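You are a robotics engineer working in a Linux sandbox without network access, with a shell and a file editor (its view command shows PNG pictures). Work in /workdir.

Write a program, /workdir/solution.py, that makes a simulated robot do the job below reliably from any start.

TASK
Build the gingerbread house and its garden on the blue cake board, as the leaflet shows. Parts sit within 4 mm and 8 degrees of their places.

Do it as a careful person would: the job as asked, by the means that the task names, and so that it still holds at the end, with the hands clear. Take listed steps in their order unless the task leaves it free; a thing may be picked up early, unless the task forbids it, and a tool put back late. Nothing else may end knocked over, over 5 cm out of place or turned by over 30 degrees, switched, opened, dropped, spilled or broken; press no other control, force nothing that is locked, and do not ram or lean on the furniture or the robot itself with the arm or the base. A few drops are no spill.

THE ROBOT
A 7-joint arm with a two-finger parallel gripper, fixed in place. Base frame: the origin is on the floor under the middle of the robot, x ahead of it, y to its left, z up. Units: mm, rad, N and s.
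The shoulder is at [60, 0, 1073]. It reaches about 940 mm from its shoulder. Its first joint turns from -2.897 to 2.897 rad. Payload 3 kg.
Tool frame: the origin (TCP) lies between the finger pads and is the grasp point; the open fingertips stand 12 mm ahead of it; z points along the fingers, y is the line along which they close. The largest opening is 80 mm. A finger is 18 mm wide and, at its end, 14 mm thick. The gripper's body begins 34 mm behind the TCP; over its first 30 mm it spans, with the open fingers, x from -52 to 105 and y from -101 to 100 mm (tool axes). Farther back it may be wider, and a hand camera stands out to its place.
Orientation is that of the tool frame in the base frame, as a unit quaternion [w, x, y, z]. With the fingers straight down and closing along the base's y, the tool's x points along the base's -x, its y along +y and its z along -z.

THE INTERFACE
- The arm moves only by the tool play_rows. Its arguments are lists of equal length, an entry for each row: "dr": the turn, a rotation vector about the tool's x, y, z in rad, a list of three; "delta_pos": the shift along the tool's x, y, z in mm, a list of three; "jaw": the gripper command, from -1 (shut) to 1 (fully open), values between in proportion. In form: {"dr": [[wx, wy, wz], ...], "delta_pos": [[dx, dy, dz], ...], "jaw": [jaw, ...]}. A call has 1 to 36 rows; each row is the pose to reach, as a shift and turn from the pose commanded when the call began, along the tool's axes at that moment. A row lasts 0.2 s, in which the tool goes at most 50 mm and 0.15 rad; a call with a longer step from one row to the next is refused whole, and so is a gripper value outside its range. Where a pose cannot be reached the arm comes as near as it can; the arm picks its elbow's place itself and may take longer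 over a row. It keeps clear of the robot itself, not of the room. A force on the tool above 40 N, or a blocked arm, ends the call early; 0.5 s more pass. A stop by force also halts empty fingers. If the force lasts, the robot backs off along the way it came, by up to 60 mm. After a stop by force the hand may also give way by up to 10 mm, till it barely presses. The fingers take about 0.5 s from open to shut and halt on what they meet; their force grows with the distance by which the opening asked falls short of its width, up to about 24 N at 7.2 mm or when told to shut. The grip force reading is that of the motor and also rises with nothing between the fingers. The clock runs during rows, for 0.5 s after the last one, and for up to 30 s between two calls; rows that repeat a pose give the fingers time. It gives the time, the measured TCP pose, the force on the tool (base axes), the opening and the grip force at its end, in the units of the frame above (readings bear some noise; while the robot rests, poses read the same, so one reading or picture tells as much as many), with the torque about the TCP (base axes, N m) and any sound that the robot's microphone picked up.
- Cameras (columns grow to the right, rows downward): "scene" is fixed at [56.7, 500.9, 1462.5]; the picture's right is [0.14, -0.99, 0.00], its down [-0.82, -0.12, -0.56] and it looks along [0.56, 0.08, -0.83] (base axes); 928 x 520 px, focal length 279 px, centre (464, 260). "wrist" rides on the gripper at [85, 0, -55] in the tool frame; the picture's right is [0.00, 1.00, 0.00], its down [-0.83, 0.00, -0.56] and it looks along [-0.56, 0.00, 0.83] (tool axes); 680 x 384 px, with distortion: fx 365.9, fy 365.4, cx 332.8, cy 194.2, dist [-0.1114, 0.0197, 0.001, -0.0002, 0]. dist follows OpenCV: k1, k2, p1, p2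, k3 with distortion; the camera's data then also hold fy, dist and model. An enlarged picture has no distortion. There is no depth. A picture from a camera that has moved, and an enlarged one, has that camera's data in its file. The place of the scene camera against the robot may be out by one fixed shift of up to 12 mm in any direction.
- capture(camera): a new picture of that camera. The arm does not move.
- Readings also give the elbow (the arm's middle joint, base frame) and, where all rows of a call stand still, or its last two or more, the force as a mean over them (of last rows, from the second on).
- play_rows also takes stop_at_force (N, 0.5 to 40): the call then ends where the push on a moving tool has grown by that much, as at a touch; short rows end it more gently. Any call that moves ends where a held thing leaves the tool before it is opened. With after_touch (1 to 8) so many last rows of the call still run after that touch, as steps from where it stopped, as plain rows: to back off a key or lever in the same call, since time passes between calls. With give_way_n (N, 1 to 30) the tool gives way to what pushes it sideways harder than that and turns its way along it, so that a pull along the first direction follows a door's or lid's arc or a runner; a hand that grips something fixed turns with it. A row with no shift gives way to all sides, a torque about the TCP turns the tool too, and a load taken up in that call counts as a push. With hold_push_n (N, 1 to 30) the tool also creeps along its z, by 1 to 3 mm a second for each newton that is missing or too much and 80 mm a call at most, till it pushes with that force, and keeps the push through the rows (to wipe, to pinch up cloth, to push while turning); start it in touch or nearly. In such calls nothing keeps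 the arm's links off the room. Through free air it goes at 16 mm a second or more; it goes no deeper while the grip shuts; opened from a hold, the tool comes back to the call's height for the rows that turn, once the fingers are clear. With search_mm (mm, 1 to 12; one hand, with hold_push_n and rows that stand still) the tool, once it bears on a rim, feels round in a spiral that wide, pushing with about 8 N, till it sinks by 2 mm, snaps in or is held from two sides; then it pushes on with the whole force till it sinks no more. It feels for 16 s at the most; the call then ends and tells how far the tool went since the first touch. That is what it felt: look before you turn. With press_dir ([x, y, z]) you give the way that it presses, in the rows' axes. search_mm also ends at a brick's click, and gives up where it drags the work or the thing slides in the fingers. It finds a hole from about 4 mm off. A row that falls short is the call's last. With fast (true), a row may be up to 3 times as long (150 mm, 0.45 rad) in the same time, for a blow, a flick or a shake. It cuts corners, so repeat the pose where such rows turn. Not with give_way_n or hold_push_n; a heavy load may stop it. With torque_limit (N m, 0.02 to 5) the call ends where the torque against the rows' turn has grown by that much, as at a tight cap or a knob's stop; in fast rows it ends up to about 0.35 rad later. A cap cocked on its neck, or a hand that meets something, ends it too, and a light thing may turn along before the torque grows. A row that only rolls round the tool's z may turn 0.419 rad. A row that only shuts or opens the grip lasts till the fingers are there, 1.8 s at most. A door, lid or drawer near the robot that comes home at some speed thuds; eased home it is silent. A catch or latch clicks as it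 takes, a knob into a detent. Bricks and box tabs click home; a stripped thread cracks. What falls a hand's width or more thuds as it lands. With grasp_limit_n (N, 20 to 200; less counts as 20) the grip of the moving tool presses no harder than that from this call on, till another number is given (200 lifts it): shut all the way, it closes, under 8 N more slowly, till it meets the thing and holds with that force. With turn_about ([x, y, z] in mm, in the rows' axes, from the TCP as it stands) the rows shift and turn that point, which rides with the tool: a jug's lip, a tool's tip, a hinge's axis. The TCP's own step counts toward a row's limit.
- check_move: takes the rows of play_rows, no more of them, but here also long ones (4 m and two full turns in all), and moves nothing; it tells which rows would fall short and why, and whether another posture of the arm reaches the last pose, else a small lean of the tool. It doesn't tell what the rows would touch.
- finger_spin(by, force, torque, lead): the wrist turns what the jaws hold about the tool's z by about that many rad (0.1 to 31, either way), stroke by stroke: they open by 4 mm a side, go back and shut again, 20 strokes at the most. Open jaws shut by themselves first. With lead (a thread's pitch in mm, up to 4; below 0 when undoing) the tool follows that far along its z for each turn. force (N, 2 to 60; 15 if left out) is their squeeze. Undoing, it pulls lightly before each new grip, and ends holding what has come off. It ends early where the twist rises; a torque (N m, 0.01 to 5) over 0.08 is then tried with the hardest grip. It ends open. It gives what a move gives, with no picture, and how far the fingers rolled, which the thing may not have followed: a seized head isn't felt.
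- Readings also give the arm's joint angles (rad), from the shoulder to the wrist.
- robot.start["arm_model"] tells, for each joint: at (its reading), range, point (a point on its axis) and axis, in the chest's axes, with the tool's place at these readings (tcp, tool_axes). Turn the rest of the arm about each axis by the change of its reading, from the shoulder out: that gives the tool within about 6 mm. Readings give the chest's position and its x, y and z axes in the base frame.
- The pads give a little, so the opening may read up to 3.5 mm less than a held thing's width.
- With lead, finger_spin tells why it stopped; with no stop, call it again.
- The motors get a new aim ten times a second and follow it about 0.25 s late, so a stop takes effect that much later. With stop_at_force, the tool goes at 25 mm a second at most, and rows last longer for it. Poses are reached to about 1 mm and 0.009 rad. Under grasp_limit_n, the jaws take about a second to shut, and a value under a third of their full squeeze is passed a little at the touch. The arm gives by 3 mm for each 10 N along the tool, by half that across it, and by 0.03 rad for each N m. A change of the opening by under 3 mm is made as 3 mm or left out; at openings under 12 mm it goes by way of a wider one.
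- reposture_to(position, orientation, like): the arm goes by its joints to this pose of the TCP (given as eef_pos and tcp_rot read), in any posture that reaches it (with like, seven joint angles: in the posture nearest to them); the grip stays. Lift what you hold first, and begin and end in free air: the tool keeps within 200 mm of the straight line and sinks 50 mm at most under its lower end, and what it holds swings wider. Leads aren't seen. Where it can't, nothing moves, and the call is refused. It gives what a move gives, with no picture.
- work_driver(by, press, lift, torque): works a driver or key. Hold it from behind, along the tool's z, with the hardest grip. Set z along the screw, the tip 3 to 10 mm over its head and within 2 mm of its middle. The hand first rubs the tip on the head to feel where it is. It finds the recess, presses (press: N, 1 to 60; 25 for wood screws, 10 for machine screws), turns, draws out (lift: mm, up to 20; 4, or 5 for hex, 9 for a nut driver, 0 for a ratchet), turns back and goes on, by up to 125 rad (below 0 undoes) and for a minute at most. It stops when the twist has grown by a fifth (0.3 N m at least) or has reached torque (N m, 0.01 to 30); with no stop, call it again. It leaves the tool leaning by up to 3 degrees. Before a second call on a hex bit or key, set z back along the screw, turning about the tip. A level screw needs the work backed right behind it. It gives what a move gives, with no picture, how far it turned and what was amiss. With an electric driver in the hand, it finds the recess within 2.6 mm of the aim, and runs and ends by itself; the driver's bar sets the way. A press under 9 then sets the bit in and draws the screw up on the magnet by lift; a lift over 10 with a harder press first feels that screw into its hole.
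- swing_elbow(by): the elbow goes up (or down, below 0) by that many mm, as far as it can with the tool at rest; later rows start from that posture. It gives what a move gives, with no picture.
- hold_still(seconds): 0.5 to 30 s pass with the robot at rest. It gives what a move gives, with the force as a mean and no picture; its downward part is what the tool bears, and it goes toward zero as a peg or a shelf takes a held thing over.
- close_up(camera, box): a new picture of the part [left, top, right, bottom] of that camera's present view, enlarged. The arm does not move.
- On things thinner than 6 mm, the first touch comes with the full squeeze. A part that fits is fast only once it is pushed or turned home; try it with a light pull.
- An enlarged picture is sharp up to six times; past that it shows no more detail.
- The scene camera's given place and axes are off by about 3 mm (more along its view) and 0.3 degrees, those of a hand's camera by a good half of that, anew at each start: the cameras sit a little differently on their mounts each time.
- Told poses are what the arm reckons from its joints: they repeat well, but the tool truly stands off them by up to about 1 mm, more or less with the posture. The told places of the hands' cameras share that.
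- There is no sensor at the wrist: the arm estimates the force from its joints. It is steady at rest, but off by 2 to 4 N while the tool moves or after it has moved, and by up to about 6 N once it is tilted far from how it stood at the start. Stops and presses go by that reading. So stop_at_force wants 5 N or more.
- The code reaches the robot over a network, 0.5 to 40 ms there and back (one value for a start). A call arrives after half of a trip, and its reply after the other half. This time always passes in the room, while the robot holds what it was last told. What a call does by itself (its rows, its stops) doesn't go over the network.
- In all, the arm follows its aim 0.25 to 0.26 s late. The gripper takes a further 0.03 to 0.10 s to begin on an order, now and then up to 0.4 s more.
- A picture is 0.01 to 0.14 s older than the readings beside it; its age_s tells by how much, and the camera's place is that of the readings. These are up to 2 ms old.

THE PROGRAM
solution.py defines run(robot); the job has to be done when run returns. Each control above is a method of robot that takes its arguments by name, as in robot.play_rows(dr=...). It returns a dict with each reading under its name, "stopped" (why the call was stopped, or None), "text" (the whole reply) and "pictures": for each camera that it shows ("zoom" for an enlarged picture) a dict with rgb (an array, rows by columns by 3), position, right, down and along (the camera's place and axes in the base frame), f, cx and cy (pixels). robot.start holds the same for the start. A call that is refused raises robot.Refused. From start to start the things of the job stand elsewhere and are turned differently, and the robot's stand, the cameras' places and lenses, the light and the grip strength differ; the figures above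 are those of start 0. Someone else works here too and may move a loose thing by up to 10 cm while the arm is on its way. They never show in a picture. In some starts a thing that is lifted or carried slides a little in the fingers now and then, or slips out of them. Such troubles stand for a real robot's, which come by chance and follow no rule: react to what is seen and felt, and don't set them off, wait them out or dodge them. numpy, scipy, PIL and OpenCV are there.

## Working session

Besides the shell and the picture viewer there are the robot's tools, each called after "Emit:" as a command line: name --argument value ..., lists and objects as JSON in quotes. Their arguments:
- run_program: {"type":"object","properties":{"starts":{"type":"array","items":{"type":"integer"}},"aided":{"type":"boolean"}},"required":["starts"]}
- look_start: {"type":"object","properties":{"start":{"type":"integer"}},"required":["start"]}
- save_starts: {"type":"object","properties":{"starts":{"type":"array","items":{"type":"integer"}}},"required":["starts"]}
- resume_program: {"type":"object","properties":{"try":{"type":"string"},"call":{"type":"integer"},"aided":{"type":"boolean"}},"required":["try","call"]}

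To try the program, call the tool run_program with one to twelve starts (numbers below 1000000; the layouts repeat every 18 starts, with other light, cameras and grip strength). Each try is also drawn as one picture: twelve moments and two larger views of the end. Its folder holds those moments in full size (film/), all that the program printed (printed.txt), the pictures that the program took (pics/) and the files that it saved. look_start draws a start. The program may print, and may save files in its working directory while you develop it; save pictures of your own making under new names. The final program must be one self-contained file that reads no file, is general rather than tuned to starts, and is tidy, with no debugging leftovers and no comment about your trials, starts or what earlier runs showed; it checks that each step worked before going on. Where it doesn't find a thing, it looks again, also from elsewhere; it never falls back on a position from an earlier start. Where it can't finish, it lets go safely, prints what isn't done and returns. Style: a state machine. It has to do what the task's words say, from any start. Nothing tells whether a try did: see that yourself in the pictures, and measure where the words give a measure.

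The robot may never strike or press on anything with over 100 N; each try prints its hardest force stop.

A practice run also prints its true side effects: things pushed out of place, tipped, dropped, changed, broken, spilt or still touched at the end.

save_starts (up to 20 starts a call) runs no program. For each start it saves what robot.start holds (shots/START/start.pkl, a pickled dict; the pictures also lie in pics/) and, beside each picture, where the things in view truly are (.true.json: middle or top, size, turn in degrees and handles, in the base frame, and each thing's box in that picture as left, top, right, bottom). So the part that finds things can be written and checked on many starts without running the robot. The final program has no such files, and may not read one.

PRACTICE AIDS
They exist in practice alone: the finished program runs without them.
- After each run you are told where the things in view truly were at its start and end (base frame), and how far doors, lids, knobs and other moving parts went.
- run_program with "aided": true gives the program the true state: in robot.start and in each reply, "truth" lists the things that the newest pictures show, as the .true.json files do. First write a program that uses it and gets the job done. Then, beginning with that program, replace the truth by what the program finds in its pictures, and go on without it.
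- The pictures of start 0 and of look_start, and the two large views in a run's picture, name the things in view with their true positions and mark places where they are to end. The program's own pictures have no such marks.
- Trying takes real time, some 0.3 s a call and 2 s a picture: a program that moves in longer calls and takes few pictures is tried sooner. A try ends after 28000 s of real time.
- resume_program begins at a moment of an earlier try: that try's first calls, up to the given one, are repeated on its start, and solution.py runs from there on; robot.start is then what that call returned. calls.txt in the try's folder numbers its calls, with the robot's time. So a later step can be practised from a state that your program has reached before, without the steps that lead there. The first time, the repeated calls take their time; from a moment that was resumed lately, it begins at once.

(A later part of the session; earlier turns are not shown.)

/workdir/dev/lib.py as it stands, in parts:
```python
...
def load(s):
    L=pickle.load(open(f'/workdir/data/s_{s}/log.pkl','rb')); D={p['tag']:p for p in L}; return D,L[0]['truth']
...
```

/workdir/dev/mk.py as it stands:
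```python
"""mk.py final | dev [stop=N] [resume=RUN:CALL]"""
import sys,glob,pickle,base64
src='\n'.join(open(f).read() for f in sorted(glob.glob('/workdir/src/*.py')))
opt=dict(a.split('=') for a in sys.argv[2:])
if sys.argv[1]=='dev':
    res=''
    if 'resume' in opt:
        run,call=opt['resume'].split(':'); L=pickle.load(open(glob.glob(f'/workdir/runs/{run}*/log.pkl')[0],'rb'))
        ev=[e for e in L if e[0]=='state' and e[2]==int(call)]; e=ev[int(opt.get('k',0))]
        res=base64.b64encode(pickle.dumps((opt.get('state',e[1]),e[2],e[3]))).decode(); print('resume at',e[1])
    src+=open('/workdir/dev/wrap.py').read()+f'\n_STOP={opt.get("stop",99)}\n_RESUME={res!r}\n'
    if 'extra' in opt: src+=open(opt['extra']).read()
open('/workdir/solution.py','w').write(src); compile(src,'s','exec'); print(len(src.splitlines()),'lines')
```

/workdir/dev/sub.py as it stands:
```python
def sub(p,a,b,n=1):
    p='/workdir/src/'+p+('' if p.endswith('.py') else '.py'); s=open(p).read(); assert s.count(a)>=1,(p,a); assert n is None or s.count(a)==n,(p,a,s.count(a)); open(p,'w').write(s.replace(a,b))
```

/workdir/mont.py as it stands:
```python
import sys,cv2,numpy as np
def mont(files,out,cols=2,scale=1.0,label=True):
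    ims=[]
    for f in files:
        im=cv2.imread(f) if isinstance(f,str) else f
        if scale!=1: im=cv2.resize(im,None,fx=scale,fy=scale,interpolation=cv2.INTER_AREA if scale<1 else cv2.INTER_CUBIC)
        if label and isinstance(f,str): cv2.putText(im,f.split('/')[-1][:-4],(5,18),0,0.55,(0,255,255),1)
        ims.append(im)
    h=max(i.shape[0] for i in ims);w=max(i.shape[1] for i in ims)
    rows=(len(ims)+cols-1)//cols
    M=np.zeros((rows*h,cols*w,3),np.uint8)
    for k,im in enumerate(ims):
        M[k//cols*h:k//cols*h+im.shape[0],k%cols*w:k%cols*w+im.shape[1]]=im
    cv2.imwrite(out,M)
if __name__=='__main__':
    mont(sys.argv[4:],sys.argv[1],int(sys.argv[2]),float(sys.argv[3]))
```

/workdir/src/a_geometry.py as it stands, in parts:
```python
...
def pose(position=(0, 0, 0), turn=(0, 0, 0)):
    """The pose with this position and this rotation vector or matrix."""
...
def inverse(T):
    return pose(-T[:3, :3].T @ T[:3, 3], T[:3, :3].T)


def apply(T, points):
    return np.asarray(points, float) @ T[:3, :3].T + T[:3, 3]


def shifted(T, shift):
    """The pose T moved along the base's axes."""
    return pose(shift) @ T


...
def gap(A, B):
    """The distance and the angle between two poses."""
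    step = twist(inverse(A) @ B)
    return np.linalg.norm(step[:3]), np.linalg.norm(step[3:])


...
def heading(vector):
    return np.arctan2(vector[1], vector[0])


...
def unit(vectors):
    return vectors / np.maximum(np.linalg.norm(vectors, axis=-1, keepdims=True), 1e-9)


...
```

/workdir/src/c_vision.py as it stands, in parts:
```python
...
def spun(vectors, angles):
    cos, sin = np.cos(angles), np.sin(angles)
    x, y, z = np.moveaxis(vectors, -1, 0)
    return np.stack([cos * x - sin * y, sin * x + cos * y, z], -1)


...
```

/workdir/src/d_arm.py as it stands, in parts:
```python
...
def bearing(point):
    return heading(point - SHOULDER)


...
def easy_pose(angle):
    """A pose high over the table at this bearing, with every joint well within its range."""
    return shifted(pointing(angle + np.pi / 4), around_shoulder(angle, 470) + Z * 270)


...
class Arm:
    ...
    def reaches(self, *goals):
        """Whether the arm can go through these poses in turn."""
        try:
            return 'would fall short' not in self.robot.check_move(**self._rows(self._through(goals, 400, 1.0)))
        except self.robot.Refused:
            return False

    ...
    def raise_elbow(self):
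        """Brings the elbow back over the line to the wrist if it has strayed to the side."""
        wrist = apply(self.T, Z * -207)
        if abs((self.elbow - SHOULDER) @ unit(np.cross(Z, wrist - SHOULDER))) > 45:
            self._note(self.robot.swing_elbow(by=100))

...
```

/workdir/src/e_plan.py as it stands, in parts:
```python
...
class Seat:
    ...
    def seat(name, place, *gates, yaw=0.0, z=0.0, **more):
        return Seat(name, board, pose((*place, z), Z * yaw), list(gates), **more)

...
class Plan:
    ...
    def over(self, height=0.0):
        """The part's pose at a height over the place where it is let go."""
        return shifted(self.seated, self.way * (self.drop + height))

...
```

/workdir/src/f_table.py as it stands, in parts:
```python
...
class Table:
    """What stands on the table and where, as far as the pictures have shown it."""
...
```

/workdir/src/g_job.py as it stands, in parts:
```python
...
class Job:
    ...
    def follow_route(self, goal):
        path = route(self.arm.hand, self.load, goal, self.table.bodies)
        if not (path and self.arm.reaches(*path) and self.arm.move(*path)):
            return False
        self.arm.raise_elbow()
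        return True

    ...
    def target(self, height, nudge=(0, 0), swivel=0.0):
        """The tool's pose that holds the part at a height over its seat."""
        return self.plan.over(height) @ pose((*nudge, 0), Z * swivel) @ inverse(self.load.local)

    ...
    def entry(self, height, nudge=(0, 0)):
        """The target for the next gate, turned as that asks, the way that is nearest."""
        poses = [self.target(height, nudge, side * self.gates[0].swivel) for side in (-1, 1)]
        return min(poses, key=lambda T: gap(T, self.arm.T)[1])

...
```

```bash
cd /workdir; cat src/c_vision.py
```

```text
# ------------------------------------------------------------------------------ vision

# The tone of each material in white light.
TONES = np.float32([
    (4.80, 0.00, 0.00), (4.55, -0.42, -0.04), (4.05, 1.00, -0.02), (4.30, 0.56, -0.06),
    (3.75, -0.06, -0.45), (4.15, 0.37, -0.51), (4.40, 0.39, 0.23), (3.60, 0.48, 0.02),
    (3.85, 1.16, 0.42), (4.40, 1.48, -0.61), (4.25, -0.20, 0.65), (4.30, 1.58, -0.18),
    (4.60, 0.02, -0.14), (4.85, 0.17, -0.03), (3.65, 0.00, 0.00), (4.65, -0.02, 0.00)])
TO_TONES = np.float32([[1 / 3, 1, 0.5], [1 / 3, 0, -1], [1 / 3, -1, 0.5]])
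TONE_WEIGHTS = np.float32([
    np.linalg.inv(np.diag([0.55, 0.1, 0.04]) ** 2 + np.outer(hue, hue) * 0.17 ** 2 + np.eye(3) * (hue @ hue) * 0.04 ** 2)
    for hue in TONES * [0, 1, 1]])
TABLE = Body(Shape([block(-600, 1500, -600, 1500, -10, 0, CLOTH)]), pose((0, 0, TABLE_TOP)))
CHANCE = np.random.default_rng(0)


def tones(rgb):
    """Log brightness and two log colour ratios; shade changes only the first."""
    return np.log(np.asarray(rgb, np.float32) + 6) @ TO_TONES


def likeness(seen, material, slack=1.7):
    """How well tones agree with the colour of a material, from 0 to 1."""
    off = seen - TONES[material]
    return np.exp(-0.5 * ((off[..., None, :] @ TONE_WEIGHTS[material])[..., 0, :] * off).sum(-1) / slack ** 2)


class View:
    """A picture without distortion, the pose of the camera, and the hand as it stood."""

    def __init__(self, picture, hand, correction=np.eye(4), gains=(1, 1, 1)):
        axes = Rotation.from_matrix(np.c_[picture['right'], picture['down'], picture['along']])
        self.told = pose(picture['position'], axes.as_matrix())
        self.hand = hand
        self.focal = picture['f']
        self.middle = np.array([picture['cx'], picture['cy']])
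        self.rgb = picture['rgb']
        self.size = np.array(self.rgb.shape[1::-1])
        self.adjust(correction, gains)

    def adjust(self, correction, gains):
        self.T = self.told @ correction
        self.smooth = cv2.GaussianBlur(self.rgb.astype(np.float32), (0, 0), 0.7) * np.float32(gains)

    @property
    def origin(self):
        return self.T[:3, 3]

    def project(self, points):
        """The pixels of points of the base frame, and their depths."""
        local = (points - self.origin) @ self.T[:3, :3]
        depth = np.maximum(local[..., 2], 1e-3)
        return self.middle + self.focal * local[..., :2] / depth[..., None], depth

    def rays(self, pixels):
        flat = (pixels - self.middle) / self.focal
        return unit(np.c_[flat, np.ones(len(flat))]) @ self.T[:3, :3].T

    def on_level(self, pixels, height):
        """The points at this height that the pixels show."""
        rays = self.rays(pixels)
        return self.origin + rays * ((height - self.origin[2]) / np.minimum(rays[:, 2], -1e-3))[:, None]

    def holds(self, pixels, margin=0):
        return ((pixels > margin) & (pixels < self.size - margin)).all(-1)

    def sample(self, pixels):
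        grid = np.float32(pixels - 0.5)
        return cv2.remap(self.smooth, grid[..., 0], grid[..., 1], cv2.INTER_LINEAR, borderMode=cv2.BORDER_REPLICATE)

    def compare(self, bodies, step):
        """A grid of pixels, the tones seen there, and the material and the distance that should be there."""
        grid = np.mgrid[step // 2:self.size[1]:step, step // 2:self.size[0]:step][::-1].transpose(1, 2, 0) + 0.5
        depth, _, material, _ = cast([self.hand, *bodies], self.origin, self.rays(grid.reshape(-1, 2)))
        without_icing = cv2.erode(self.smooth, np.ones((3, 3)))[step // 2::step, step // 2::step]
        return grid, tones(without_icing), material.reshape(grid.shape[:2]), depth.reshape(grid.shape[:2])


class Marks:
    """The points of a body's edges and icing lines that a view should show, each with the
    places across it at which the picture does show such an edge or line."""

    CHOICES = 5

    def __init__(self, view, body, others, reach, count=700):
        self.view, self.body = view, body
        shape, bodies = body.shape, [body, view.hand] + [other for other in others if other is not body]
        eye = apply(inverse(body.T), view.origin)
        facing = np.einsum('ijk,ik->ij', shape.edges[:, 2:], unit(eye - shape.edges[:, 0]))
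        sharp = (shape.edges[:, 2] * shape.edges[:, 3]).sum(1) < 0.6
        grounded = (shape.edges[:, :2, 2] == 0).all(1)
        edges = np.flatnonzero((facing.max(1) > 0) & ((facing.min(1) <= 0) | sharp | grounded))
        lines = np.flatnonzero((shape.lines[:, 2] * unit(eye - shape.lines[:, 0])).sum(1) > 0.3)
        self.source = np.r_[edges, len(shape.edges) + lines]
        pieces = np.vstack([shape.edges[edges, :2], shape.lines[lines, :2]])
        total = np.linalg.norm(pieces[:, 1] - pieces[:, 0], axis=1).sum()
        piece, share = along_pieces(pieces, max(0.7, total / (2.5 * count)))
        course = pieces[piece, 1] - pieces[piece, 0]
        points = pieces[piece, 0] + share[:, None] * course
        pixels, depth = view.project(apply(body.T, points))
        tangents = view.project(apply(body.T, points + 0.1 * unit(course)))[0] - pixels
        scale = depth / view.focal
        kept = np.flatnonzero(view.holds(pixels, 5) & (np.linalg.norm(tangents, axis=1) * scale > 0.015))
        normals = unit(tangents[kept]) @ np.array([[0, 1], [-1, 0]])
        aside = normals * (0.35 / scale[kept])[:, None]
        spots = np.vstack([pixels[kept], pixels[kept] - aside, pixels[kept] + aside])
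        met, owner, material, normal = (a.reshape(3, len(kept), *a.shape[1:])
                                        for a in cast(bodies, view.origin, view.rays(spots)))
        distance = np.linalg.norm(points[kept] - eye, axis=1)
        is_line = piece[kept] >= len(edges)
        differ = material[1] != material[2]
        folded = ((normal[1] * normal[2]).sum(1) < 0.6) | (np.abs(np.minimum(met[1], 1e4) - np.minimum(met[2], 1e4)) > 6)
        own = (owner[1:] == 0).any(0) & (met[1:].max(0) > distance - 3)
        shown = (met[0] > distance - 0.4) & np.where(is_line, (owner == 0).all(0), own & (differ | folded))
        kept, normals = kept[shown], normals[shown]
        self.source, self.share = self.source[piece[kept]], share[kept]
        self.points, self.pixels, self.normals, self.scale = points[kept], pixels[kept], normals, scale[kept]
        self.is_line, self.sides = is_line[shown], material[1:, shown]
        self.own_side = (owner[1:] == 0)[:, shown]
        self.weights = np.where(self.is_line | differ[shown], 1.0, 0.25)
        # The marks of one edge share its error, so a long edge tells little more than a short one.
        self.shares = 1 / (1 + np.bincount(self.source)[self.source] / 15) if len(kept) else np.zeros(0)
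        self.outward = (self.own_side[0] * 1.0 - self.own_side[1]) * ~self.is_line
        self.offsets, self.qualities = self._candidates(reach)

    def __len__(self):
        return len(self.points)

    def _candidates(self, reach):
        """For each point, the best offsets along its normal in mm, and their qualities."""
        if not len(self):
            return np.zeros((2, 0, self.CHOICES))
        stride = np.maximum(0.8, 0.12 / self.scale)
        half = int(np.clip(reach / np.median(stride * self.scale), 4, 90))
        steps = np.arange(-half - 12, half + 13)
        pixels = self.pixels[:, None] + self.normals[:, None] * (stride[:, None] * steps)[..., None]
        tangents = self.normals[:, None, ::-1] * [1.5, -1.5]
        colours = sum(self.view.sample(pixels + k * tangents) for k in (-1, 0, 1)) / 3
        profile = tones(colours)
        rows, inner = np.arange(len(self))[:, None], np.arange(11, len(steps) - 11)[None]

        def at(shift, values=profile):
            return values[rows, inner + shift]

        before, after = (at(-2) + at(-3) + at(-4)) / 3, (at(2) + at(3) + at(4)) / 3
        weigh = np.float32([0.5, 1, 1])
        step = (after - before) * weigh
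        height = np.linalg.norm(step, axis=-1)
        first, second = self.sides[0][:, None], self.sides[1][:, None]
        expected = (TONES[second] - TONES[first]) * weigh
        extent = np.linalg.norm(expected, axis=-1)
        known = (first != second) & (self.sides.min(0) >= 0)[:, None]
        agreement = np.clip((unit(step) * unit(expected)).sum(-1), 0, 1) ** 2
        as_expected = known * agreement * np.clip(height / np.maximum(0.5 * extent, 0.08), 0, 1)
        inside = np.where(self.own_side[0][:, None], likeness(before, first), 0) \
            + np.where(self.own_side[1][:, None], likeness(after, second), 0)
        inside = np.sqrt(inside / np.maximum(self.own_side.sum(0), 1)[:, None])
        outside = np.where(self.own_side[0][:, None], likeness(after, first), likeness(before, second))
        anyhow = np.where(first == second, np.clip(height / 0.08, 0, 1) * np.sqrt(outside),
                          np.clip(height / 0.25, 0, 1) * (1 - 0.8 * outside) * np.where(known, 0.5, 0.9))
        quality = inside * np.maximum(as_expected, anyhow)
        slope = np.linalg.norm(at(1, colours) + at(2, colours) - at(-1, colours) - at(-2, colours), axis=-1)

        width = np.clip(np.round(1.7 / (stride * self.scale)), 2, 11).astype(int)[:, None]
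        core = (at(0) + at(width // 3) + at(-(width // 3)) + at(width // 2) + at(-(width // 2)))[..., 0] / 5
        flanks = at(width), at(-width)
        ridge = core - np.maximum(flanks[0][..., 0], flanks[1][..., 0])
        icing = np.clip(ridge / np.where(first == PINK, 0.08, 0.3), 0, 1) \
            * np.sqrt(np.maximum(likeness(flanks[0], first), likeness(flanks[1], first)))
        quality = np.where(self.is_line[:, None], icing, quality)
        slope = np.where(self.is_line[:, None], core - (flanks[0] + flanks[1])[..., 0] / 2, slope)

        left, middle, right = slope[:, :-2], slope[:, 1:-1], slope[:, 2:]
        peaks = (middle >= left) & (middle > right) & self.view.holds(pixels[:, 12:-12], 3)
        quality = quality[:, 1:-1] * peaks
        places = steps[12:-12] + np.clip(0.5 * (right - left) / np.maximum(2 * middle - left - right, 1e-6), -1, 1)
        best = np.argsort(-quality, axis=1)[:, :self.CHOICES]
        return places[rows, best] * (stride * self.scale)[:, None], quality[rows, best]

    def rates(self, pivot):
        """How far each point moves across its edge for a small twist of the body about the pivot."""
        points = apply(self.body.T, self.points)
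        local = apply(inverse(self.view.T), points)
        across = np.c_[self.normals, -(self.normals * local[:, :2]).sum(1) / local[:, 2]]
        across = across @ self.view.T[:3, :3].T @ pivot[:3, :3]
        return np.c_[across, np.cross(apply(inverse(pivot), points), across)]


class Evidence:
    """The marks of several bodies and views, to be explained by one small change."""

    def __init__(self, marks):
        self.offsets = np.vstack([m.offsets for m in marks])
        self.weights = np.concatenate([m.weights for m in marks])
        self.qualities = np.vstack([m.qualities for m in marks]) * self.weights[:, None]
        self.shares = np.concatenate([m.shares for m in marks])
        self.blur = 0.6 * np.concatenate([m.scale for m in marks])

    def agreement(self, moves, tolerance):
        """How well each candidate of each mark agrees with these moves of the marks."""
        misses = (self.offsets - moves[..., None]) / np.hypot(tolerance, self.blur)[:, None]
        return self.qualities * np.exp(-0.5 * misses ** 2)

    def explain(self, rates, spread, spent, reach):
        """The change that explains the marks best, given its usual spread and how much of it is spent."""
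        change = np.zeros(len(spread))
        if reach > 2.5:
            stride = np.minimum(spread, 0.5 * reach / np.sqrt((rates ** 2).mean(0) + 1e-12))
            tries = CHANCE.normal(size=(500, len(spread))) * stride * np.linspace(0, 1, 500)[:, None] ** 0.3
            gains = [self.agreement(rates @ attempt, reach / 7).max(1).sum() for attempt in tries]
            change = tries[np.argmax(gains - 0.5 * (((tries + spent) / spread) ** 2).sum(1))]
        rows = np.arange(len(rates))
        for tolerance in np.geomspace(max(reach / 5, 0.5), max(reach / 15, 0.3), 7):
            agreement = self.agreement(rates @ change, tolerance)
            best = agreement.argmax(1)
            weighted = rates.T * agreement[rows, best] * self.shares / (2 * (tolerance ** 2 + self.blur ** 2))
            change = np.linalg.solve(weighted @ rates + np.diag(spread ** -2.0),
                                     weighted @ self.offsets[rows, best] - spent / spread ** 2)
        return change

    def support(self, moves):
        """The share of the marks that the pictures bear out."""
        return np.minimum(self.agreement(moves, 0.6).max(1) / 0.5, self.weights).sum() / (self.weights.sum() + 5)


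def fit(body, views, others, spread, reach, riders=(), frame=None):
    """Moves a body to where the views show it and its riders, and tells how well they bear it out.

    spread is the usual error of its pose as a twist in the frame, by default its own;
    reach is how far its edges may be off."""
    # The seventh unknown is how much fatter than its shape the body looks.
    spread = np.r_[np.maximum(spread, 1e-6), 0.3]
    frame = body.T if frame is None else frame
    anchor, spent = inverse(body.T) @ frame, np.zeros(7)
    while True:
        marks = [Marks(view, shown, [*others, body, *riders], reach, 700 if shown is body else 100)
                 for view in views for shown in (body, *riders)]
        if sum(map(len, marks)) < 8:
            return 0.0
        pivot, evidence = body.T @ anchor, Evidence(marks)
        rates = np.vstack([np.c_[m.rates(pivot), m.outward] for m in marks])
        change = evidence.explain(rates, spread, spent, reach)
        body.T = squared(pivot @ pose(change[:3], change[3:6]) @ inverse(anchor))
        spent[:6] = twist(inverse(frame) @ body.T @ anchor)
        if reach <= 2.5:
            return evidence.support(rates @ change)
        reach = max(reach / 2.5, 2)


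def calibrate(board, views, others):
    """Fits the board and the camera's seat on the hand together; returns the camera's correction."""
    spread = np.r_[5, 5, 0.02, [3] * 3, [0.006] * 3, np.tile([0.4] * 3 + [0.001] * 3, len(views))]
    spent = np.zeros(len(spread))
    for reach in (8, 5, 3, 2, 2):
        marks = [Marks(view, board, others, reach, 500) for view in views]
        blocks = []
        for index, m in enumerate(marks):
            own = np.zeros((len(m), len(views), 6))
            own[:, index] = -m.rates(m.view.T)
            blocks.append(np.c_[m.rates(board.T)[:, [0, 1, 5]], own[:, index], own.reshape(len(m), 6 * len(views))])
        change = Evidence(marks).explain(np.vstack(blocks), spread, spent, reach)
        spent += change
        board.T = board.T @ pose((*change[:2], 0), Z * change[2])
        correction = pose(spent[3:6], spent[6:9])
        for view, wobble in zip(views, spent[9:].reshape(-1, 6)):
            view.T = view.told @ correction @ pose(wobble[:3], wobble[3:])
    return correction


def white_balance(board, views):
    """The gains of red, green and blue that give the board its usual tone."""
    seen = np.vstack([seen[material == BLUE] for _, seen, material, _ in (view.compare([board], 6) for view in views)])
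    return np.exp((TONES[BLUE] - np.median(seen, 0)) @ np.linalg.inv(TO_TONES))


def probes(bodies, count=400):
    """Points all over a group of bodies, in the first one's frame, with the way they face and their material."""
    back = inverse(bodies[0].T)
    group = [Body(body.shape, back @ body.T) for body in bodies]
    corners = np.vstack([apply(body.T, body.shape.corners) for body in group])
    found = []
    for way in unit(np.array([way for way in itertools.product((-1, 0, 1), repeat=3) if any(way)], float)):
        origin = corners.mean(0) + 2000 * way
        rays = unit(CHANCE.uniform(corners.min(0), corners.max(0), (500, 3)) - origin)
        depth, _, material, normal = cast(group, origin, rays)
        hit = material >= 0
        found.append(np.c_[origin + rays[hit] * depth[hit, None], unit(normal[hit] + way), material[hit]])
    found = np.vstack(found)
    materials = found[:, 6].astype(int)
    share = np.bincount(materials)[materials] ** -0.6
    chosen = CHANCE.choice(len(found), count, False, share / share.sum())
    return found[chosen, :3], found[chosen, 3:6], materials[chosen]


def spun(vectors, angles):
    cos, sin = np.cos(angles), np.sin(angles)
    x, y, z = np.moveaxis(vectors, -1, 0)
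    return np.stack([cos * x - sin * y, sin * x + cos * y, z], -1)


def search(bodies, rests, views, known, middle, within, turn=np.pi, wanted=4):
    """The poses in which a group of bodies best explains colours that the known bodies do not.

    rests are the poses in which it may stand or lie at the origin. From one of them it is
    turned by up to turn, and shifted to within a distance of the middle."""
    points, ways, materials = probes(bodies)
    kinds, kind = np.unique(materials, return_inverse=True)
    points = np.array([apply(rest, points) for rest in rests])
    ways = np.array([ways @ rest[:3, :3].T for rest in rests])
    step, seeds, maps, tries = 2, 500, [], []
    for view in views:
        grid, seen, material, depth = view.compare(known, step)
        explained = np.maximum(likeness(seen, material) * (material >= 0), 0.25)
        ground = view.on_level(grid.reshape(-1, 2), RACK_TOP).reshape(seen.shape)
        near = np.linalg.norm((ground - middle)[..., :2], axis=-1) < within
        gains = np.array([np.minimum(likeness(seen, k, 1.3) - explained, near) for k in kinds])
        maps.append((gains, depth))
        # Each first try lays one probe on a pixel of its colour.
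        for index in np.flatnonzero((gains > 0.3).any((1, 2)) & ((kinds != WHITE) | (len(kinds) == 1))):
            rest, angles = CHANCE.integers(len(rests), size=seeds), CHANCE.uniform(-turn, turn, seeds)
            offsets = spun(points[rest, CHANCE.choice(np.flatnonzero(kind == index), seeds)], angles)
            spots = view.on_level(CHANCE.choice(grid[gains[index] > 0.3], seeds), offsets[:, 2])
            tries.append(np.c_[(spots - offsets)[:, :2], angles, rest])
    if not tries:
        return []

    def scores(some):
        rest, angles = some[:, 3].astype(int), some[:, 2:3]
        spots, facing = spun(points[rest], angles) + some[:, None, :3] * [1, 1, 0], spun(ways[rest], angles)
        total = 0
        for view, (gains, depth) in zip(views, maps):
            pixels, distance = view.project(spots)[0], np.linalg.norm(view.origin - spots, axis=-1)
            column, row = np.moveaxis(np.clip(pixels, 0, view.size - 2).astype(int) // step, -1, 0)
            shown = view.holds(pixels, 2) & (distance < depth[row, column] + 8)
            frontal = np.maximum((facing * (view.origin - spots)).sum(-1) / distance, 0) ** 2
            total = total + (shown * frontal * gains[kind, row, column]).mean(1)
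        return total

    radius, leaders = bodies[0].shape.radius, []
    score, tries = np.concatenate([scores(some) for some in tries]), np.vstack(tries)
    for index in np.argsort(-score):
        x, y, angle, rest = (tries[leaders] - tries[index]).T
        if ((np.hypot(x, y) > radius / 2) | (np.abs(wrapped(angle)) > 0.6) | (rest != 0)).all():
            leaders.append(index)
        if len(leaders) == 3 * wanted:
            break
    tries = tries[leaders]
    for stride in np.geomspace(0.25, 0.015, 10):
        steps = CHANCE.normal(size=(len(tries), 24, 4)) * [radius, radius, 1.5, 0] * stride
        steps[:, 0] = 0
        near = tries[:, None] + steps
        score = scores(near.reshape(-1, 4)).reshape(len(tries), -1)
        tries, score = near[np.arange(len(tries)), score.argmax(1)], score.max(1)
    merits = 1 - 0.5 * (score.max() - score) / max(score.max(), 0.02)
    return [(merit, pose((x, y, 0), Z * angle) @ rests[int(rest)])
            for merit, (x, y, angle, rest) in sorted(zip(merits, tries), key=lambda pair: -pair[0])[:wanted]]
```

```bash
cd /workdir/dev && cat lib.py | head -30 && cat > relerr.py <<'EOF'
import pickle,glob,sys,collections,numpy as np
exec(''.join(open(f).read() for f in sorted(glob.glob('/workdir/src/*.py'))))
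tab=Table(); B=tab.bodies; R=collections.defaultdict(list)
for d in sum([sorted(glob.glob(f'/workdir/runs/{r}_*')) for r in sys.argv[1:]],[]):
    L=pickle.load(open(d+'/log.pkl','rb')); cur=None
    for e in L:
        if e[0]=='state':
            if e[1]=='carry': cur=dict(n=0,err=None,plan=e[3]['plan'])
            if e[1]=='back_off' and cur: cur['n']+=1
            if e[1] in('release','put_back','lost') and cur and cur['err'] is not None:
                g=cur['plan']['grip']; R[cur['name']+(' L' if g.get('span',0)>g['width'] else '')].append((*cur['err'],cur['n'],d[-10:])); cur=None
        if e[0]=='view' and e[8]=='insert' and cur and cur['err'] is None and e[10]:
            snap,truth,T=e[9],e[10],e[5]
            i=[k for k,s in enumerate(snap) if s[1]==-1]
            if not i: continue
            i=i[0]; c=apply(snap[i][2],B[i].shape.centre); t=min(truth,key=lambda t:np.linalg.norm(c-t['centre']))
            cb=apply(snap[1][2],B[1].shape.centre); tb=min(truth,key=lambda t:np.linalg.norm(cb-t['centre']))
            rel=(c-t['centre'])-(cb-tb['centre']); f=unit(-T[:3,0]*[1,1,0])
            if np.linalg.norm(rel)<15: cur['err']=(rel@f,rel@np.cross(Z,f),rel[2]); cur['name']=B[i].name.split()[-1] if 'gum' in B[i].name else B[i].name
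for k,v in R.items():
    a=np.array([x[:4] for x in v]); print('%-12s n%3d mean'%(k,len(a)),a[:,:3].mean(0).round(1),'sd',a[:,:3].std(0).round(1),'backoffs',[(round(x[0],1),round(x[1],1),x[3]) for x in v if x[3]])
EOF
python3 relerr.py 025 026 027 028 | sed 's/np.float64//g'
```

```text
import sys,pickle,time,glob; sys.path[:0]=['/workdir']
from mont import mont
import importlib.util
def build(files=None):
    fs=sorted(glob.glob('/workdir/src/*.py')) if files is None else files
    return '\n'.join(open(f).read() for f in fs)
for f in sorted(glob.glob('/workdir/src/*.py')): exec(compile(open(f).read(),f,'exec'))
def rT(T): t=twist(T); return np.r_[np.round(t[:3],1),np.round(np.degrees(t[3:]),1)].tolist()
def load(s):
    L=pickle.load(open(f'/workdir/data/s_{s}/log.pkl','rb')); D={p['tag']:p for p in L}; return D,L[0]['truth']
def overlay(view,bodies,others=(),s=1,gain=1.2):
    im=cv2.resize(np.clip(view.rgb[:,:,::-1]*gain,0,255).astype(np.uint8),None,fx=s,fy=s)
    for b in bodies:
        m=Marks(view,b,list(bodies)+list(others),2)
        for i,p in enumerate(m.pixels):
            good=(m.qualities[i]*(np.abs(m.offsets[i])<max(0.6,m.scale[i]))).max()>0.3
            cv2.circle(im,tuple(np.round((p*s-0.5)*16).astype(int)),12,((0,255,0) if m.weights[i]>.5 else (255,255,0)) if good else (0,0,255),-1,cv2.LINE_AA,4)
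    return imTraceback (most recent call last):
  File "/workdir/dev/relerr.py", line 5, in <module>
    L=pickle.load(open(d+'/log.pkl','rb')); cur=None
                  ~~~~^^^^^^^^^^^^^^^^^^^
FileNotFoundError: [Errno 2] No such file or directory: '/workdir/runs/026_start0/log.pkl'
```

```bash
cd /workdir/dev && sed -i "s|glob.glob(f'/workdir/runs/{r}_\*'))|glob.glob(f'/workdir/runs/{r}_*/log.pkl'))|; s|open(d+'/log.pkl','rb')|open(d,'rb')|" relerr.py && python3 relerr.py 025 026 027 028 | sed 's/np.float64//g'
```

```text
gable        n 29 mean [-0.3 -0.2 -0.2] sd [0.8 0.5 0.4] backoffs [((-2.0), (-0.5), 4), ((-1.0), (0.0), 1)]
wall         n 28 mean [ 0.3 -0.5  0.2] sd [0.7 0.5 2.2] backoffs [((0.4), (-0.6), 1), ((0.3), (-0.4), 1), ((0.3), (-1.6), 2)]
door         n 14 mean [-0.1 -0.2 -0.1] sd [0.4 0.6 0.5] backoffs []
roof         n 28 mean [-0.2 -0.   0.1] sd [0.9 0.6 0.5] backoffs []
dark tree    n 28 mean [-0.1  0.3 -0.2] sd [0.6 0.6 0.6] backoffs []
pale tree    n 28 mean [ 0.9  0.1 -0.6] sd [0.7 0.5 0.5] backoffs [((0.8), (-0.7), 3)]
fence        n 13 mean [-0.3  0.  -0. ] sd [0.5 0.9 0.4] backoffs []
candy stick  n  8 mean [ 0.9 -0.  -1.4] sd [0.7 0.5 0.6] backoffs []
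gable L      n  3 mean [-0.2  0.1  2.3] sd [1.3 0.5 4.1] backoffs [((0.2), (0.8), 1), ((-1.9), (-0.1), 5)]
roof L       n  2 mean [0.4 0.8 0.1] sd [0.4 1.6 0.2] backoffs []
```

```bash
cd /workdir/dev && python3 - <<'EOF'
from sub import sub
sub('g_job', '''NUDGES = [(0, 0), (0, 0), *[(r * np.cos(a), r * np.sin(a)) for r in (0.8, 1.6) for a in np.arange(5) * 2.5 + r]]
''', '''# Where a part that catches is tried next: along the camera's view, in which it is seen least well, and across.
NUDGES = [(0, 0), (0, 0), (-1.4, 0), (1.4, 0), (0, 1), (0, -1), (-2.6, 0), (2.6, 0),
          (-1.2, 1.4), (1.2, -1.4), (-1.2, -1.4), (1.2, 1.4)]
''')
sub('g_job', '''        poses = [self.target(height, nudge, side * self.gates[0].swivel) for side in (-1, 1)]
        return min(poses, key=lambda T: gap(T, self.arm.T)[1])
''', '''        poses = [self.target(height, swivel=side * self.gates[0].swivel) for side in (-1, 1)]
        nearest = min(poses, key=lambda T: gap(T, self.arm.T)[1])
        return shifted(nearest, spun(np.r_[nudge, 0.0], heading(-nearest[:3, 0])))
''')
sub('g_job', '''    def entry(self, height, nudge=(0, 0)):''', '''    def entry(self, height, nudge):''')
sub('g_job', '''    def target(self, height, nudge=(0, 0), swivel=0.0):
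        """The tool's pose that holds the part at a height over its seat."""
        return self.plan.over(height) @ pose((*nudge, 0), Z * swivel) @ inverse(self.load.local)
''', '''    def target(self, height, aside=0.0, swivel=0.0):
        """The tool's pose that holds the part at a height over its seat."""
        return self.plan.over(height) @ pose(Y * aside, Z * swivel) @ inverse(self.load.local)
''')
sub('g_job', '''self.target(rim + 16, (0, 5)), self.target(rim + 16, (0, -5))''', '''self.target(rim + 16, 5), self.target(rim + 16, -5)''')
sub('g_job', '''        self.arm.raise_elbow()
        return True

    def travel(self, goal):
        """Goes to a pose round everything that is known, if need be by way of an easy pose; tells whether it arrived."""
        if self.follow_route(goal):
            return True
        easy = easy_pose(bearing(self.arm.T[:3, 3]))
        return ((self.arm.holding or not self.load) and self.arm.reaches(easy, goal)
                and self.follow_route(easy) and self.follow_route(goal))
''', '''        self.arm.raise_elbow()
        self.came_from = path[0]
        return True

    def travel(self, goal):
        """Goes to a pose round everything that is known; tells whether it arrived.

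        Where the joints do not allow that, it goes by way of an easy pose, or of the one that it came from."""
        if self.follow_route(goal):
            return True
        for stop in (easy_pose(bearing(self.arm.T[:3, 3])), self.came_from):
            if (self.arm.holding or not self.load) and self.arm.reaches(stop, goal) and self.follow_route(stop):
                return self.follow_route(goal)
        return False
''')
sub('g_job', '''        self.plan = None
''', '''        self.plan, self.came_from = None, self.arm.T
''')
EOF
cd .. && python3 dev/mk.py dev
```

```text
1959 lines
```

Emit:
run_program --starts '[6,11,40,41,43,44,45,50]' --aided true

```text
start 6: the program ran to its end; ended at 1052 s after 722 calls; force stops 0; side effects: none; picture: runs/031_start6/film.png
truly, at the start (base frame, mm): cake board middle [476.0, 472.0, 754.0], turned -47.0 degrees; gingerbread gable middle [331.0, 740.0, 802.0], turned -42.0 degrees; gingerbread wall middle [239.0, 751.0, 779.0], turned -42.0 degrees; gingerbread roof middle [708.0, 345.0, 757.0], turned -42.0 degrees; dark tree biscuit middle [151.0, 687.0, 785.0], turned -42.0 degrees; pale tree biscuit middle [186.0, 727.0, 789.0], turned -42.0 degrees; fence wafer middle [115.0, 648.0, 767.0], turned -42.0 degrees; candy stick middle [276.0, 576.0, 778.0], turned -42.0 degrees; gingerbread gable middle [336.0, 806.0, 802.0], turned -42.0 degrees; gingerbread wall middle [323.0, 676.0, 779.0], turned -42.0 degrees; gingerbread roof middle [789.0, 270.0, 757.0], turned -42.0 degrees; dark tree biscuit middle [218.0, 628.0, 785.0], turned -42.0 degrees; pale tree biscuit middle [253.0, 667.0, 789.0], turned -42.0 degrees; fence wafer middle [183.0, 588.0, 767.0], turned -42.0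 degrees; candy stick middle [311.0, 615.0, 778.0], turned -42.0 degrees; chocolate door middle [241.0, 536.0, 773.0], turned -42.0 degrees
truly, at the end (base frame, mm): cake board middle [476.0, 472.0, 754.0], turned -47.0 degrees; gingerbread gable middle [475.0, 471.0, 806.0], turned -47.0 degrees; gingerbread roof middle [534.0, 468.0, 843.0], turned -48.0 degrees; dark tree biscuit middle [385.0, 534.0, 789.0], turned -137.0 degrees; pale tree biscuit middle [384.0, 534.0, 793.0], turned -47.0 degrees; fence wafer middle [460.0, 353.0, 771.0], turned -47.0 degrees; candy stick middle [392.0, 428.0, 782.0], turned 21.0 degrees; gingerbread gable middle [536.0, 527.0, 806.0], turned -48.0 degrees; gingerbread wall middle [541.0, 462.0, 783.0], turned -138.0 degrees; gingerbread roof middle [478.0, 531.0, 843.0], turned 132.0 degrees; dark tree biscuit middle [530.0, 377.0, 789.0], turned 43.0 degrees; pale tree biscuit middle [530.0, 377.0, 793.0], turned -47.0 degrees; fence wafer middle [355.0, 467.0, 771.0], turned -48.0 degrees; candy stick middle [425.0, 392.0, 782.0], turned -115.0 degrees; chocolate door middle [460.0, 458.0, 777.0], turned 133.0 degrees; biscuit chimney middle [506.0, 500.0, 877.0], turned -48.0 degrees
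The house and its garden are built.
real 1497 s, sim 1052 s, calls 722

start 11: the program ran to its end; ended at 1152 s after 793 calls; force stops 0; side effects: none; picture: runs/031_start11/film.png
truly, at the start (base frame, mm): cake board middle [540.0, 401.0, 754.0], turned -42.0 degrees; gingerbread gable middle [380.0, 658.0, 802.0], turned -40.0 degrees; gingerbread wall middle [288.0, 667.0, 779.0], turned -40.0 degrees; gingerbread roof middle [801.0, 299.0, 757.0], turned -47.0 degrees; dark tree biscuit middle [201.0, 601.0, 785.0], turned -40.0 degrees; pale tree biscuit middle [236.0, 642.0, 789.0], turned -40.0 degrees; fence wafer middle [167.0, 560.0, 767.0], turned -40.0 degrees; candy stick middle [330.0, 493.0, 778.0], turned -40.0 degrees; gingerbread gable middle [384.0, 725.0, 802.0], turned -40.0 degrees; gingerbread wall middle [374.0, 595.0, 779.0], turned -40.0 degrees; gingerbread roof middle [877.0, 219.0, 757.0], turned -47.0 degrees; dark tree biscuit middle [270.0, 543.0, 785.0], turned -40.0 degrees; pale tree biscuit middle [304.0, 584.0, 789.0], turned -40.0 degrees; fence wafer middle [236.0, 502.0, 767.0], turned -40.0 degrees; candy stick middle [364.0, 533.0, 778.0], turned -40.0 degrees; chocolate door middle [296.0, 452.0, 773.0], turned -40.0 degrees
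truly, at the end (base frame, mm): cake board middle [540.0, 401.0, 754.0], turned -42.0 degrees; gingerbread gable middle [539.0, 399.0, 806.0], turned -42.0 degrees; gingerbread wall middle [529.0, 465.0, 783.0], turned -132.0 degrees; gingerbread roof middle [598.0, 403.0, 843.0], turned -41.0 degrees; dark tree biscuit middle [443.0, 453.0, 789.0], turned 48.0 degrees; pale tree biscuit middle [604.0, 311.0, 793.0], turned 137.0 degrees; fence wafer middle [537.0, 280.0, 771.0], turned -42.0 degrees; candy stick middle [496.0, 316.0, 782.0], turned -64.0 degrees; gingerbread gable middle [595.0, 462.0, 806.0], turned -42.0 degrees; gingerbread roof middle [537.0, 461.0, 843.0], turned 139.0 degrees; dark tree biscuit middle [603.0, 311.0, 789.0], turned 48.0 degrees; pale tree biscuit middle [443.0, 453.0, 793.0], turned 138.0 degrees; fence wafer middle [421.0, 384.0, 771.0], turned -42.0 degrees; candy stick middle [461.0, 349.0, 782.0], turned 49.0 degrees; chocolate door middle [526.0, 385.0, 777.0], turned 138.0 degrees; biscuit chimney middle [567.0, 432.0, 877.0], turned 139.0 degrees
The house and its garden are built.
real 1570 s, sim 1152 s, calls 793

start 40: the program ran to its end; ended at 1044 s after 693 calls; force stops 0; side effects: none; picture: runs/031_start40/film.png
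truly, at the start (base frame, mm): cake board middle [397.0, 374.0, 754.0], turned -44.0 degrees; gingerbread gable middle [260.0, 662.0, 802.0], turned -49.0 degrees; gingerbread wall middle [170.0, 685.0, 779.0], turned -49.0 degrees; gingerbread roof middle [647.0, 283.0, 757.0], turned -43.0 degrees; dark tree biscuit middle [74.0, 634.0, 785.0], turned -49.0 degrees; pale tree biscuit middle [114.0, 668.0, 789.0], turned -49.0 degrees; fence wafer middle [34.0, 599.0, 767.0], turned -49.0 degrees; candy stick middle [185.0, 507.0, 778.0], turned -49.0 degrees; gingerbread gable middle [274.0, 727.0, 802.0], turned -49.0 degrees; gingerbread wall middle [244.0, 600.0, 779.0], turned -49.0 degrees; gingerbread roof middle [727.0, 208.0, 757.0], turned -43.0 degrees; dark tree biscuit middle [133.0, 566.0, 785.0], turned -49.0 degrees; pale tree biscuit middle [173.0, 600.0, 789.0], turned -49.0 degrees; fence wafer middle [93.0, 531.0, 767.0], turned -49.0 degrees; candy stick middle [225.0, 541.0, 778.0], turned -49.0 degrees; chocolate door middle [144.0, 472.0, 773.0], turned -49.0 degrees
truly, at the end (base frame, mm): cake board middle [397.0, 374.0, 754.0], turned -44.0 degrees; gingerbread gable middle [396.0, 372.0, 806.0], turned -44.0 degrees; gingerbread roof middle [395.0, 432.0, 843.0], turned 136.0 degrees; dark tree biscuit middle [302.0, 430.0, 789.0], turned 46.0 degrees; pale tree biscuit middle [303.0, 429.0, 793.0], turned -44.0 degrees; fence wafer middle [276.0, 362.0, 771.0], turned -44.0 degrees; candy stick middle [350.0, 290.0, 782.0], turned -136.0 degrees; gingerbread gable middle [454.0, 433.0, 806.0], turned -44.0 degrees; gingerbread roof middle [455.0, 374.0, 843.0], turned -44.0 degrees; dark tree biscuit middle [456.0, 281.0,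 789.0], turned 46.0 degrees; pale tree biscuit middle [456.0, 281.0, 793.0], turned 136.0 degrees; fence wafer middle [389.0, 254.0, 771.0], turned -44.0 degrees; candy stick middle [316.0, 324.0, 782.0], turned 48.0 degrees; chocolate door middle [381.0, 359.0, 777.0], turned 136.0 degrees; biscuit chimney middle [425.0, 403.0, 877.0], turned 136.0 degrees; gumdrop middle [328.0, 369.0, 767.0], turned -70.0 degrees
The house and its garden are built.
real 1472 s, sim 1044 s, calls 693

start 41: the program ran to its end; ended at 1095 s after 728 calls; force stops 0; side effects: none; picture: runs/031_start41/film.png
truly, at the start (base frame, mm): cake board middle [506.0, 340.0, 754.0], turned -39.0 degrees; gingerbread gable middle [330.0, 578.0, 802.0], turned -45.0 degrees; gingerbread wall middle [239.0, 594.0, 779.0], turned -45.0 degrees; gingerbread roof middle [710.0, 194.0, 757.0], turned -48.0 degrees; dark tree biscuit middle [147.0, 536.0, 785.0], turned -45.0 degrees; pale tree biscuit middle [185.0, 573.0, 789.0], turned -45.0 degrees; fence wafer middle [110.0, 499.0, 767.0], turned -45.0 degrees; candy stick middle [266.0, 417.0, 778.0], turned -45.0 degrees; gingerbread gable middle [339.0, 643.0, 802.0], turned -45.0 degrees; gingerbread wall middle [318.0, 515.0, 779.0], turned -45.0 degrees; gingerbread roof middle [783.0, 112.0, 757.0], turned -48.0 degrees; dark tree biscuit middle [211.0, 472.0, 785.0], turned -45.0 degrees; pale tree biscuit middle [248.0, 510.0, 789.0], turned -45.0 degrees; fence wafer middle [173.0, 435.0, 767.0], turned -45.0 degrees; candy stick middle [303.0, 455.0, 778.0], turned -45.0 degrees; chocolate door middle [228.0, 380.0, 773.0], turned -45.0 degrees
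truly, at the end (base frame, mm): cake board middle [506.0, 340.0, 754.0], turned -39.0 degrees; gingerbread gable middle [505.0, 338.0, 806.0], turned -39.0 degrees; gingerbread wall middle [492.0, 404.0, 783.0], turned -129.0 degrees; gingerbread roof middle [564.0, 344.0, 843.0], turned -39.0 degrees; dark tree biscuit middle [573.0, 252.0, 789.0], turned 51.0 degrees; pale tree biscuit middle [574.0, 252.0, 793.0], turned 141.0 degrees; fence wafer middle [508.0, 219.0, 771.0], turned -39.0 degrees; candy stick middle [429.0, 284.0, 782.0], turned -39.0 degrees; gingerbread gable middle [558.0, 403.0, 806.0], turned -39.0 degrees; gingerbread roof middle [499.0, 397.0, 843.0], turned 141.0 degrees; dark tree biscuit middle [407.0, 388.0, 789.0], turned 51.0 degrees; pale tree biscuit middle [408.0, 389.0, 793.0], turned 141.0 degrees; fence wafer middle [387.0, 318.0, 771.0], turned -39.0 degrees; candy stick middle [466.0, 253.0, 782.0], turned -83.0 degrees; chocolate door middle [493.0, 323.0, 777.0], turned 141.0 degrees; biscuit chimney middle [532.0, 371.0, 877.0], turned 141.0 degrees
The house and its garden are built.
real 1570 s, sim 1095 s, calls 728

start 43: the program ran to its end; ended at 1138 s after 750 calls; force stops 0; side effects: none; picture: runs/031_start43/film.png
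truly, at the start (base frame, mm): cake board middle [491.0, 336.0, 754.0], turned -45.0 degrees; gingerbread gable middle [324.0, 587.0, 802.0], turned -49.0 degrees; gingerbread wall middle [234.0, 610.0, 779.0], turned -49.0 degrees; gingerbread roof middle [736.0, 202.0, 757.0], turned -50.0 degrees; dark tree biscuit middle [138.0, 559.0, 785.0], turned -49.0 degrees; pale tree biscuit middle [178.0, 594.0, 789.0], turned -49.0 degrees; fence wafer middle [98.0, 524.0, 767.0], turned -49.0 degrees; candy stick middle [248.0, 432.0, 778.0], turned -49.0 degrees; gingerbread gable middle [338.0, 652.0, 802.0], turned -49.0 degrees; gingerbread wall middle [307.0, 526.0, 779.0], turned -49.0 degrees; gingerbread roof middle [807.0, 118.0, 757.0], turned -50.0 degrees; dark tree biscuit middle [197.0, 491.0, 785.0], turned -49.0 degrees; pale tree biscuit middle [237.0, 526.0, 789.0], turned -49.0 degrees; fence wafer middle [157.0, 456.0, 767.0], turned -49.0 degrees; candy stick middle [288.0, 467.0, 778.0], turned -49.0 degrees; chocolate door middle [208.0, 397.0, 773.0], turned -49.0 degrees
truly, at the end (base frame, mm): cake board middle [491.0, 336.0, 754.0], turned -45.0 degrees; gingerbread gable middle [490.0, 335.0, 806.0], turned -45.0 degrees; gingerbread wall middle [483.0, 402.0, 783.0], turned -135.0 degrees; gingerbread roof middle [550.0, 335.0, 843.0], turned -45.0 degrees; dark tree biscuit middle [549.0, 243.0, 789.0], turned 45.0 degrees; pale tree biscuit middle [398.0, 395.0, 793.0], turned -45.0 degrees; fence wafer middle [481.0, 216.0, 771.0], turned -45.0 degrees; candy stick middle [409.0, 289.0, 782.0], turned 89.0 degrees; gingerbread gable middle [550.0, 394.0, 806.0], turned -45.0 degrees; gingerbread roof middle [491.0, 395.0,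 843.0], turned 135.0 degrees; dark tree biscuit middle [398.0, 395.0, 789.0], turned 45.0 degrees; pale tree biscuit middle [549.0, 243.0, 793.0], turned 135.0 degrees; fence wafer middle [371.0, 326.0, 771.0], turned -45.0 degrees; candy stick middle [443.0, 255.0, 782.0], turned -179.0 degrees; chocolate door middle [476.0, 322.0, 777.0], turned 135.0 degrees; biscuit chimney middle [520.0, 365.0, 877.0], turned 135.0 degrees
The house and its garden are built.
real 1564 s, sim 1138 s, calls 750

start 44: the program ran to its end; ended at 1104 s after 707 calls; force stops 0; side effects: none; picture: runs/031_start44/film.png
truly, at the start (base frame, mm): cake board middle [464.0, 373.0, 754.0], turned 133.0 degrees; gingerbread gable middle [286.0, 636.0, 802.0], turned -38.0 degrees; gingerbread wall middle [194.0, 641.0, 779.0], turned -38.0 degrees; gingerbread roof middle [690.0, 232.0, 757.0], turned -51.0 degrees; dark tree biscuit middle [109.0, 573.0, 785.0], turned -38.0 degrees; pale tree biscuit middle [142.0, 614.0, 789.0], turned -38.0 degrees; fence wafer middle [77.0, 531.0, 767.0], turned -38.0 degrees; candy stick middle [241.0, 469.0, 778.0], turned -38.0 degrees; gingerbread gable middle [288.0, 702.0, 802.0], turned -38.0 degrees; gingerbread wall middle [282.0, 572.0, 779.0], turned -38.0 degrees; gingerbread roof middle [759.0, 146.0, 757.0], turned -51.0 degrees; dark tree biscuit middle [180.0, 517.0, 785.0], turned -38.0 degrees; pale tree biscuit middle [213.0, 559.0, 789.0], turned -38.0 degrees; fence wafer middle [147.0, 475.0, 767.0], turned -38.0 degrees; candy stick middle [274.0, 510.0, 778.0], turned -38.0 degrees; chocolate door middle [209.0, 427.0, 773.0], turned -38.0 degrees
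truly, at the end (base frame, mm): cake board middle [464.0, 373.0, 754.0], turned 133.0 degrees; gingerbread gable middle [465.0, 375.0, 806.0], turned -47.0 degrees; gingerbread roof middle [406.0, 377.0, 843.0], turned 133.0 degrees; dark tree biscuit middle [556.0, 312.0, 789.0], turned -137.0 degrees; pale tree biscuit middle [410.0, 469.0, 793.0], turned -47.0 degrees; fence wafer middle [585.0, 379.0, 771.0], turned 133.0 degrees; candy stick middle [548.0, 418.0, 782.0], turned -94.0 degrees; gingerbread gable middle [404.0, 318.0, 806.0], turned -47.0 degrees; gingerbread roof middle [463.0, 315.0, 843.0], turned -47.0 degrees; dark tree biscuit middle [411.0, 469.0, 789.0], turned 43.0 degrees; pale tree biscuit middle [555.0, 312.0, 793.0], turned -47.0 degrees; fence wafer middle [479.0, 493.0, 771.0], turned 133.0 degrees; candy stick middle [516.0, 454.0, 782.0], turned 89.0 degrees; chocolate door middle [480.0, 388.0, 777.0], turned -47.0 degrees; biscuit chimney middle [435.0, 346.0, 877.0], turned -47.0 degrees; gumdrop middle [534.0, 375.0, 765.0], turned -115.0 degrees
The house and its garden are built.
real 1580 s, sim 1104 s, calls 707

start 45: the program ran to its end; ended at 1300 s after 864 calls; force stops 0; side effects: none; picture: runs/031_start45/film.png
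truly, at the start (base frame, mm): cake board middle [527.0, 301.0, 754.0], turned -45.0 degrees; gingerbread gable middle [366.0, 542.0, 802.0], turned -45.0 degrees; gingerbread wall middle [274.0, 559.0, 779.0], turned -45.0 degrees; gingerbread roof middle [752.0, 175.0, 757.0], turned -44.0 degrees; dark tree biscuit middle [182.0, 501.0, 785.0], turned -45.0 degrees; pale tree biscuit middle [220.0, 538.0, 789.0], turned -45.0 degrees; fence wafer middle [145.0, 463.0, 767.0], turned -45.0 degrees; candy stick middle [301.0, 382.0, 778.0], turned -45.0 degrees; gingerbread gable middle [375.0, 608.0, 802.0], turned -45.0 degrees; gingerbread wall middle [354.0, 479.0, 779.0], turned -45.0 degrees; gingerbread roof middle [772.0, 32.0, 757.0], turned -43.0 degrees; dark tree biscuit middle [246.0, 437.0, 785.0], turned -45.0 degrees; pale tree biscuit middle [284.0, 474.0, 789.0], turned -45.0 degrees; fence wafer middle [209.0, 400.0, 767.0], turned -45.0 degrees; candy stick middle [339.0, 419.0, 778.0], turned -45.0 degrees; chocolate door middle [264.0, 344.0, 773.0], turned -45.0 degrees
truly, at the end (base frame, mm): cake board middle [527.0, 301.0, 754.0], turned -45.0 degrees; gingerbread gable middle [525.0, 299.0, 806.0], turned -45.0 degrees; gingerbread wall middle [519.0, 366.0, 783.0], turned -135.0 degrees; gingerbread roof middle [525.0, 358.0, 843.0], turned 135.0 degrees; dark tree biscuit middle [584.0, 207.0, 789.0], turned 45.0 degrees; pale tree biscuit middle [584.0, 207.0, 793.0], turned 135.0 degrees; fence wafer middle [516.0, 181.0, 771.0], turned -45.0 degrees; candy stick middle [479.0, 218.0, 782.0], turned -113.0 degrees; gingerbread gable middle [585.0, 359.0, 806.0], turned -45.0 degrees; gingerbread roof middle [585.0, 299.0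, 843.0], turned -45.0 degrees; dark tree biscuit middle [433.0, 358.0, 789.0], turned 45.0 degrees; pale tree biscuit middle [432.0, 358.0, 793.0], turned 135.0 degrees; fence wafer middle [407.0, 291.0, 771.0], turned -45.0 degrees; candy stick middle [445.0, 252.0, 782.0], turned -22.0 degrees; chocolate door middle [511.0, 286.0, 777.0], turned 135.0 degrees; biscuit chimney middle [555.0, 329.0, 877.0], turned 135.0 degrees
The house and its garden are built.
real 1751 s, sim 1300 s, calls 864

start 50: the program ran to its end; ended at 1182 s after 763 calls; force stops 0; side effects: none; picture: runs/031_start50/film.png
truly, at the start (base frame, mm): cake board middle [455.0, 456.0, 754.0], turned 52.0 degrees; gingerbread gable middle [287.0, 687.0, 802.0], turned -46.0 degrees; gingerbread wall middle [196.0, 704.0, 779.0], turned -46.0 degrees; gingerbread roof middle [677.0, 316.0, 757.0], turned -45.0 degrees; dark tree biscuit middle [103.0, 647.0, 785.0], turned -46.0 degrees; pale tree biscuit middle [141.0, 684.0, 789.0], turned -46.0 degrees; fence wafer middle [65.0, 610.0, 767.0], turned -46.0 degrees; candy stick middle [221.0, 527.0, 778.0], turned -46.0 degrees; gingerbread gable middle [296.0, 752.0, 802.0], turned -46.0 degrees; gingerbread wall middle [274.0, 624.0, 779.0], turned -46.0 degrees; gingerbread roof middle [754.0, 237.0, 757.0], turned -45.0 degrees; dark tree biscuit middle [166.0, 583.0, 785.0], turned -46.0 degrees; pale tree biscuit middle [204.0, 620.0, 789.0], turned -46.0 degrees; fence wafer middle [128.0, 545.0, 767.0], turned -46.0 degrees; candy stick middle [259.0, 564.0, 778.0], turned -46.0 degrees; chocolate door middle [183.0, 490.0, 773.0], turned -46.0 degrees
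truly, at the end (base frame, mm): cake board middle [455.0, 456.0, 754.0], turned 52.0 degrees; gingerbread gable middle [456.0, 454.0, 806.0], turned -128.0 degrees; gingerbread wall middle [391.0, 439.0, 783.0], turned -38.0 degrees; gingerbread roof middle [397.0, 447.0, 843.0], turned -128.0 degrees; dark tree biscuit middle [541.0, 524.0, 789.0], turned -38.0 degrees; pale tree biscuit middle [541.0, 524.0, 793.0], turned 52.0 degrees; fence wafer middle [575.0, 460.0, 771.0], turned 52.0 degrees; candy stick middle [513.0, 380.0, 782.0], turned 52.0 degrees; gingerbread gable middle [390.0, 506.0, 806.0], turned 52.0 degrees; gingerbread roof middle [449.0, 513.0, 843.0], turned 52.0 degrees; dark tree biscuit middle [409.0, 355.0, 789.0], turned 142.0 degrees; pale tree biscuit middle [408.0, 355.0, 793.0], turned -128.0 degrees; fence wafer middle [479.0, 337.0, 771.0], turned 52.0 degrees; candy stick middle [542.0, 417.0, 782.0], turned 8.0 degrees; chocolate door middle [472.0, 442.0, 777.0], turned -128.0 degrees; biscuit chimney middle [423.0, 480.0, 877.0], turned 52.0 degrees
The house and its garden are built.
real 1632 s, sim 1182 s, calls 763
```

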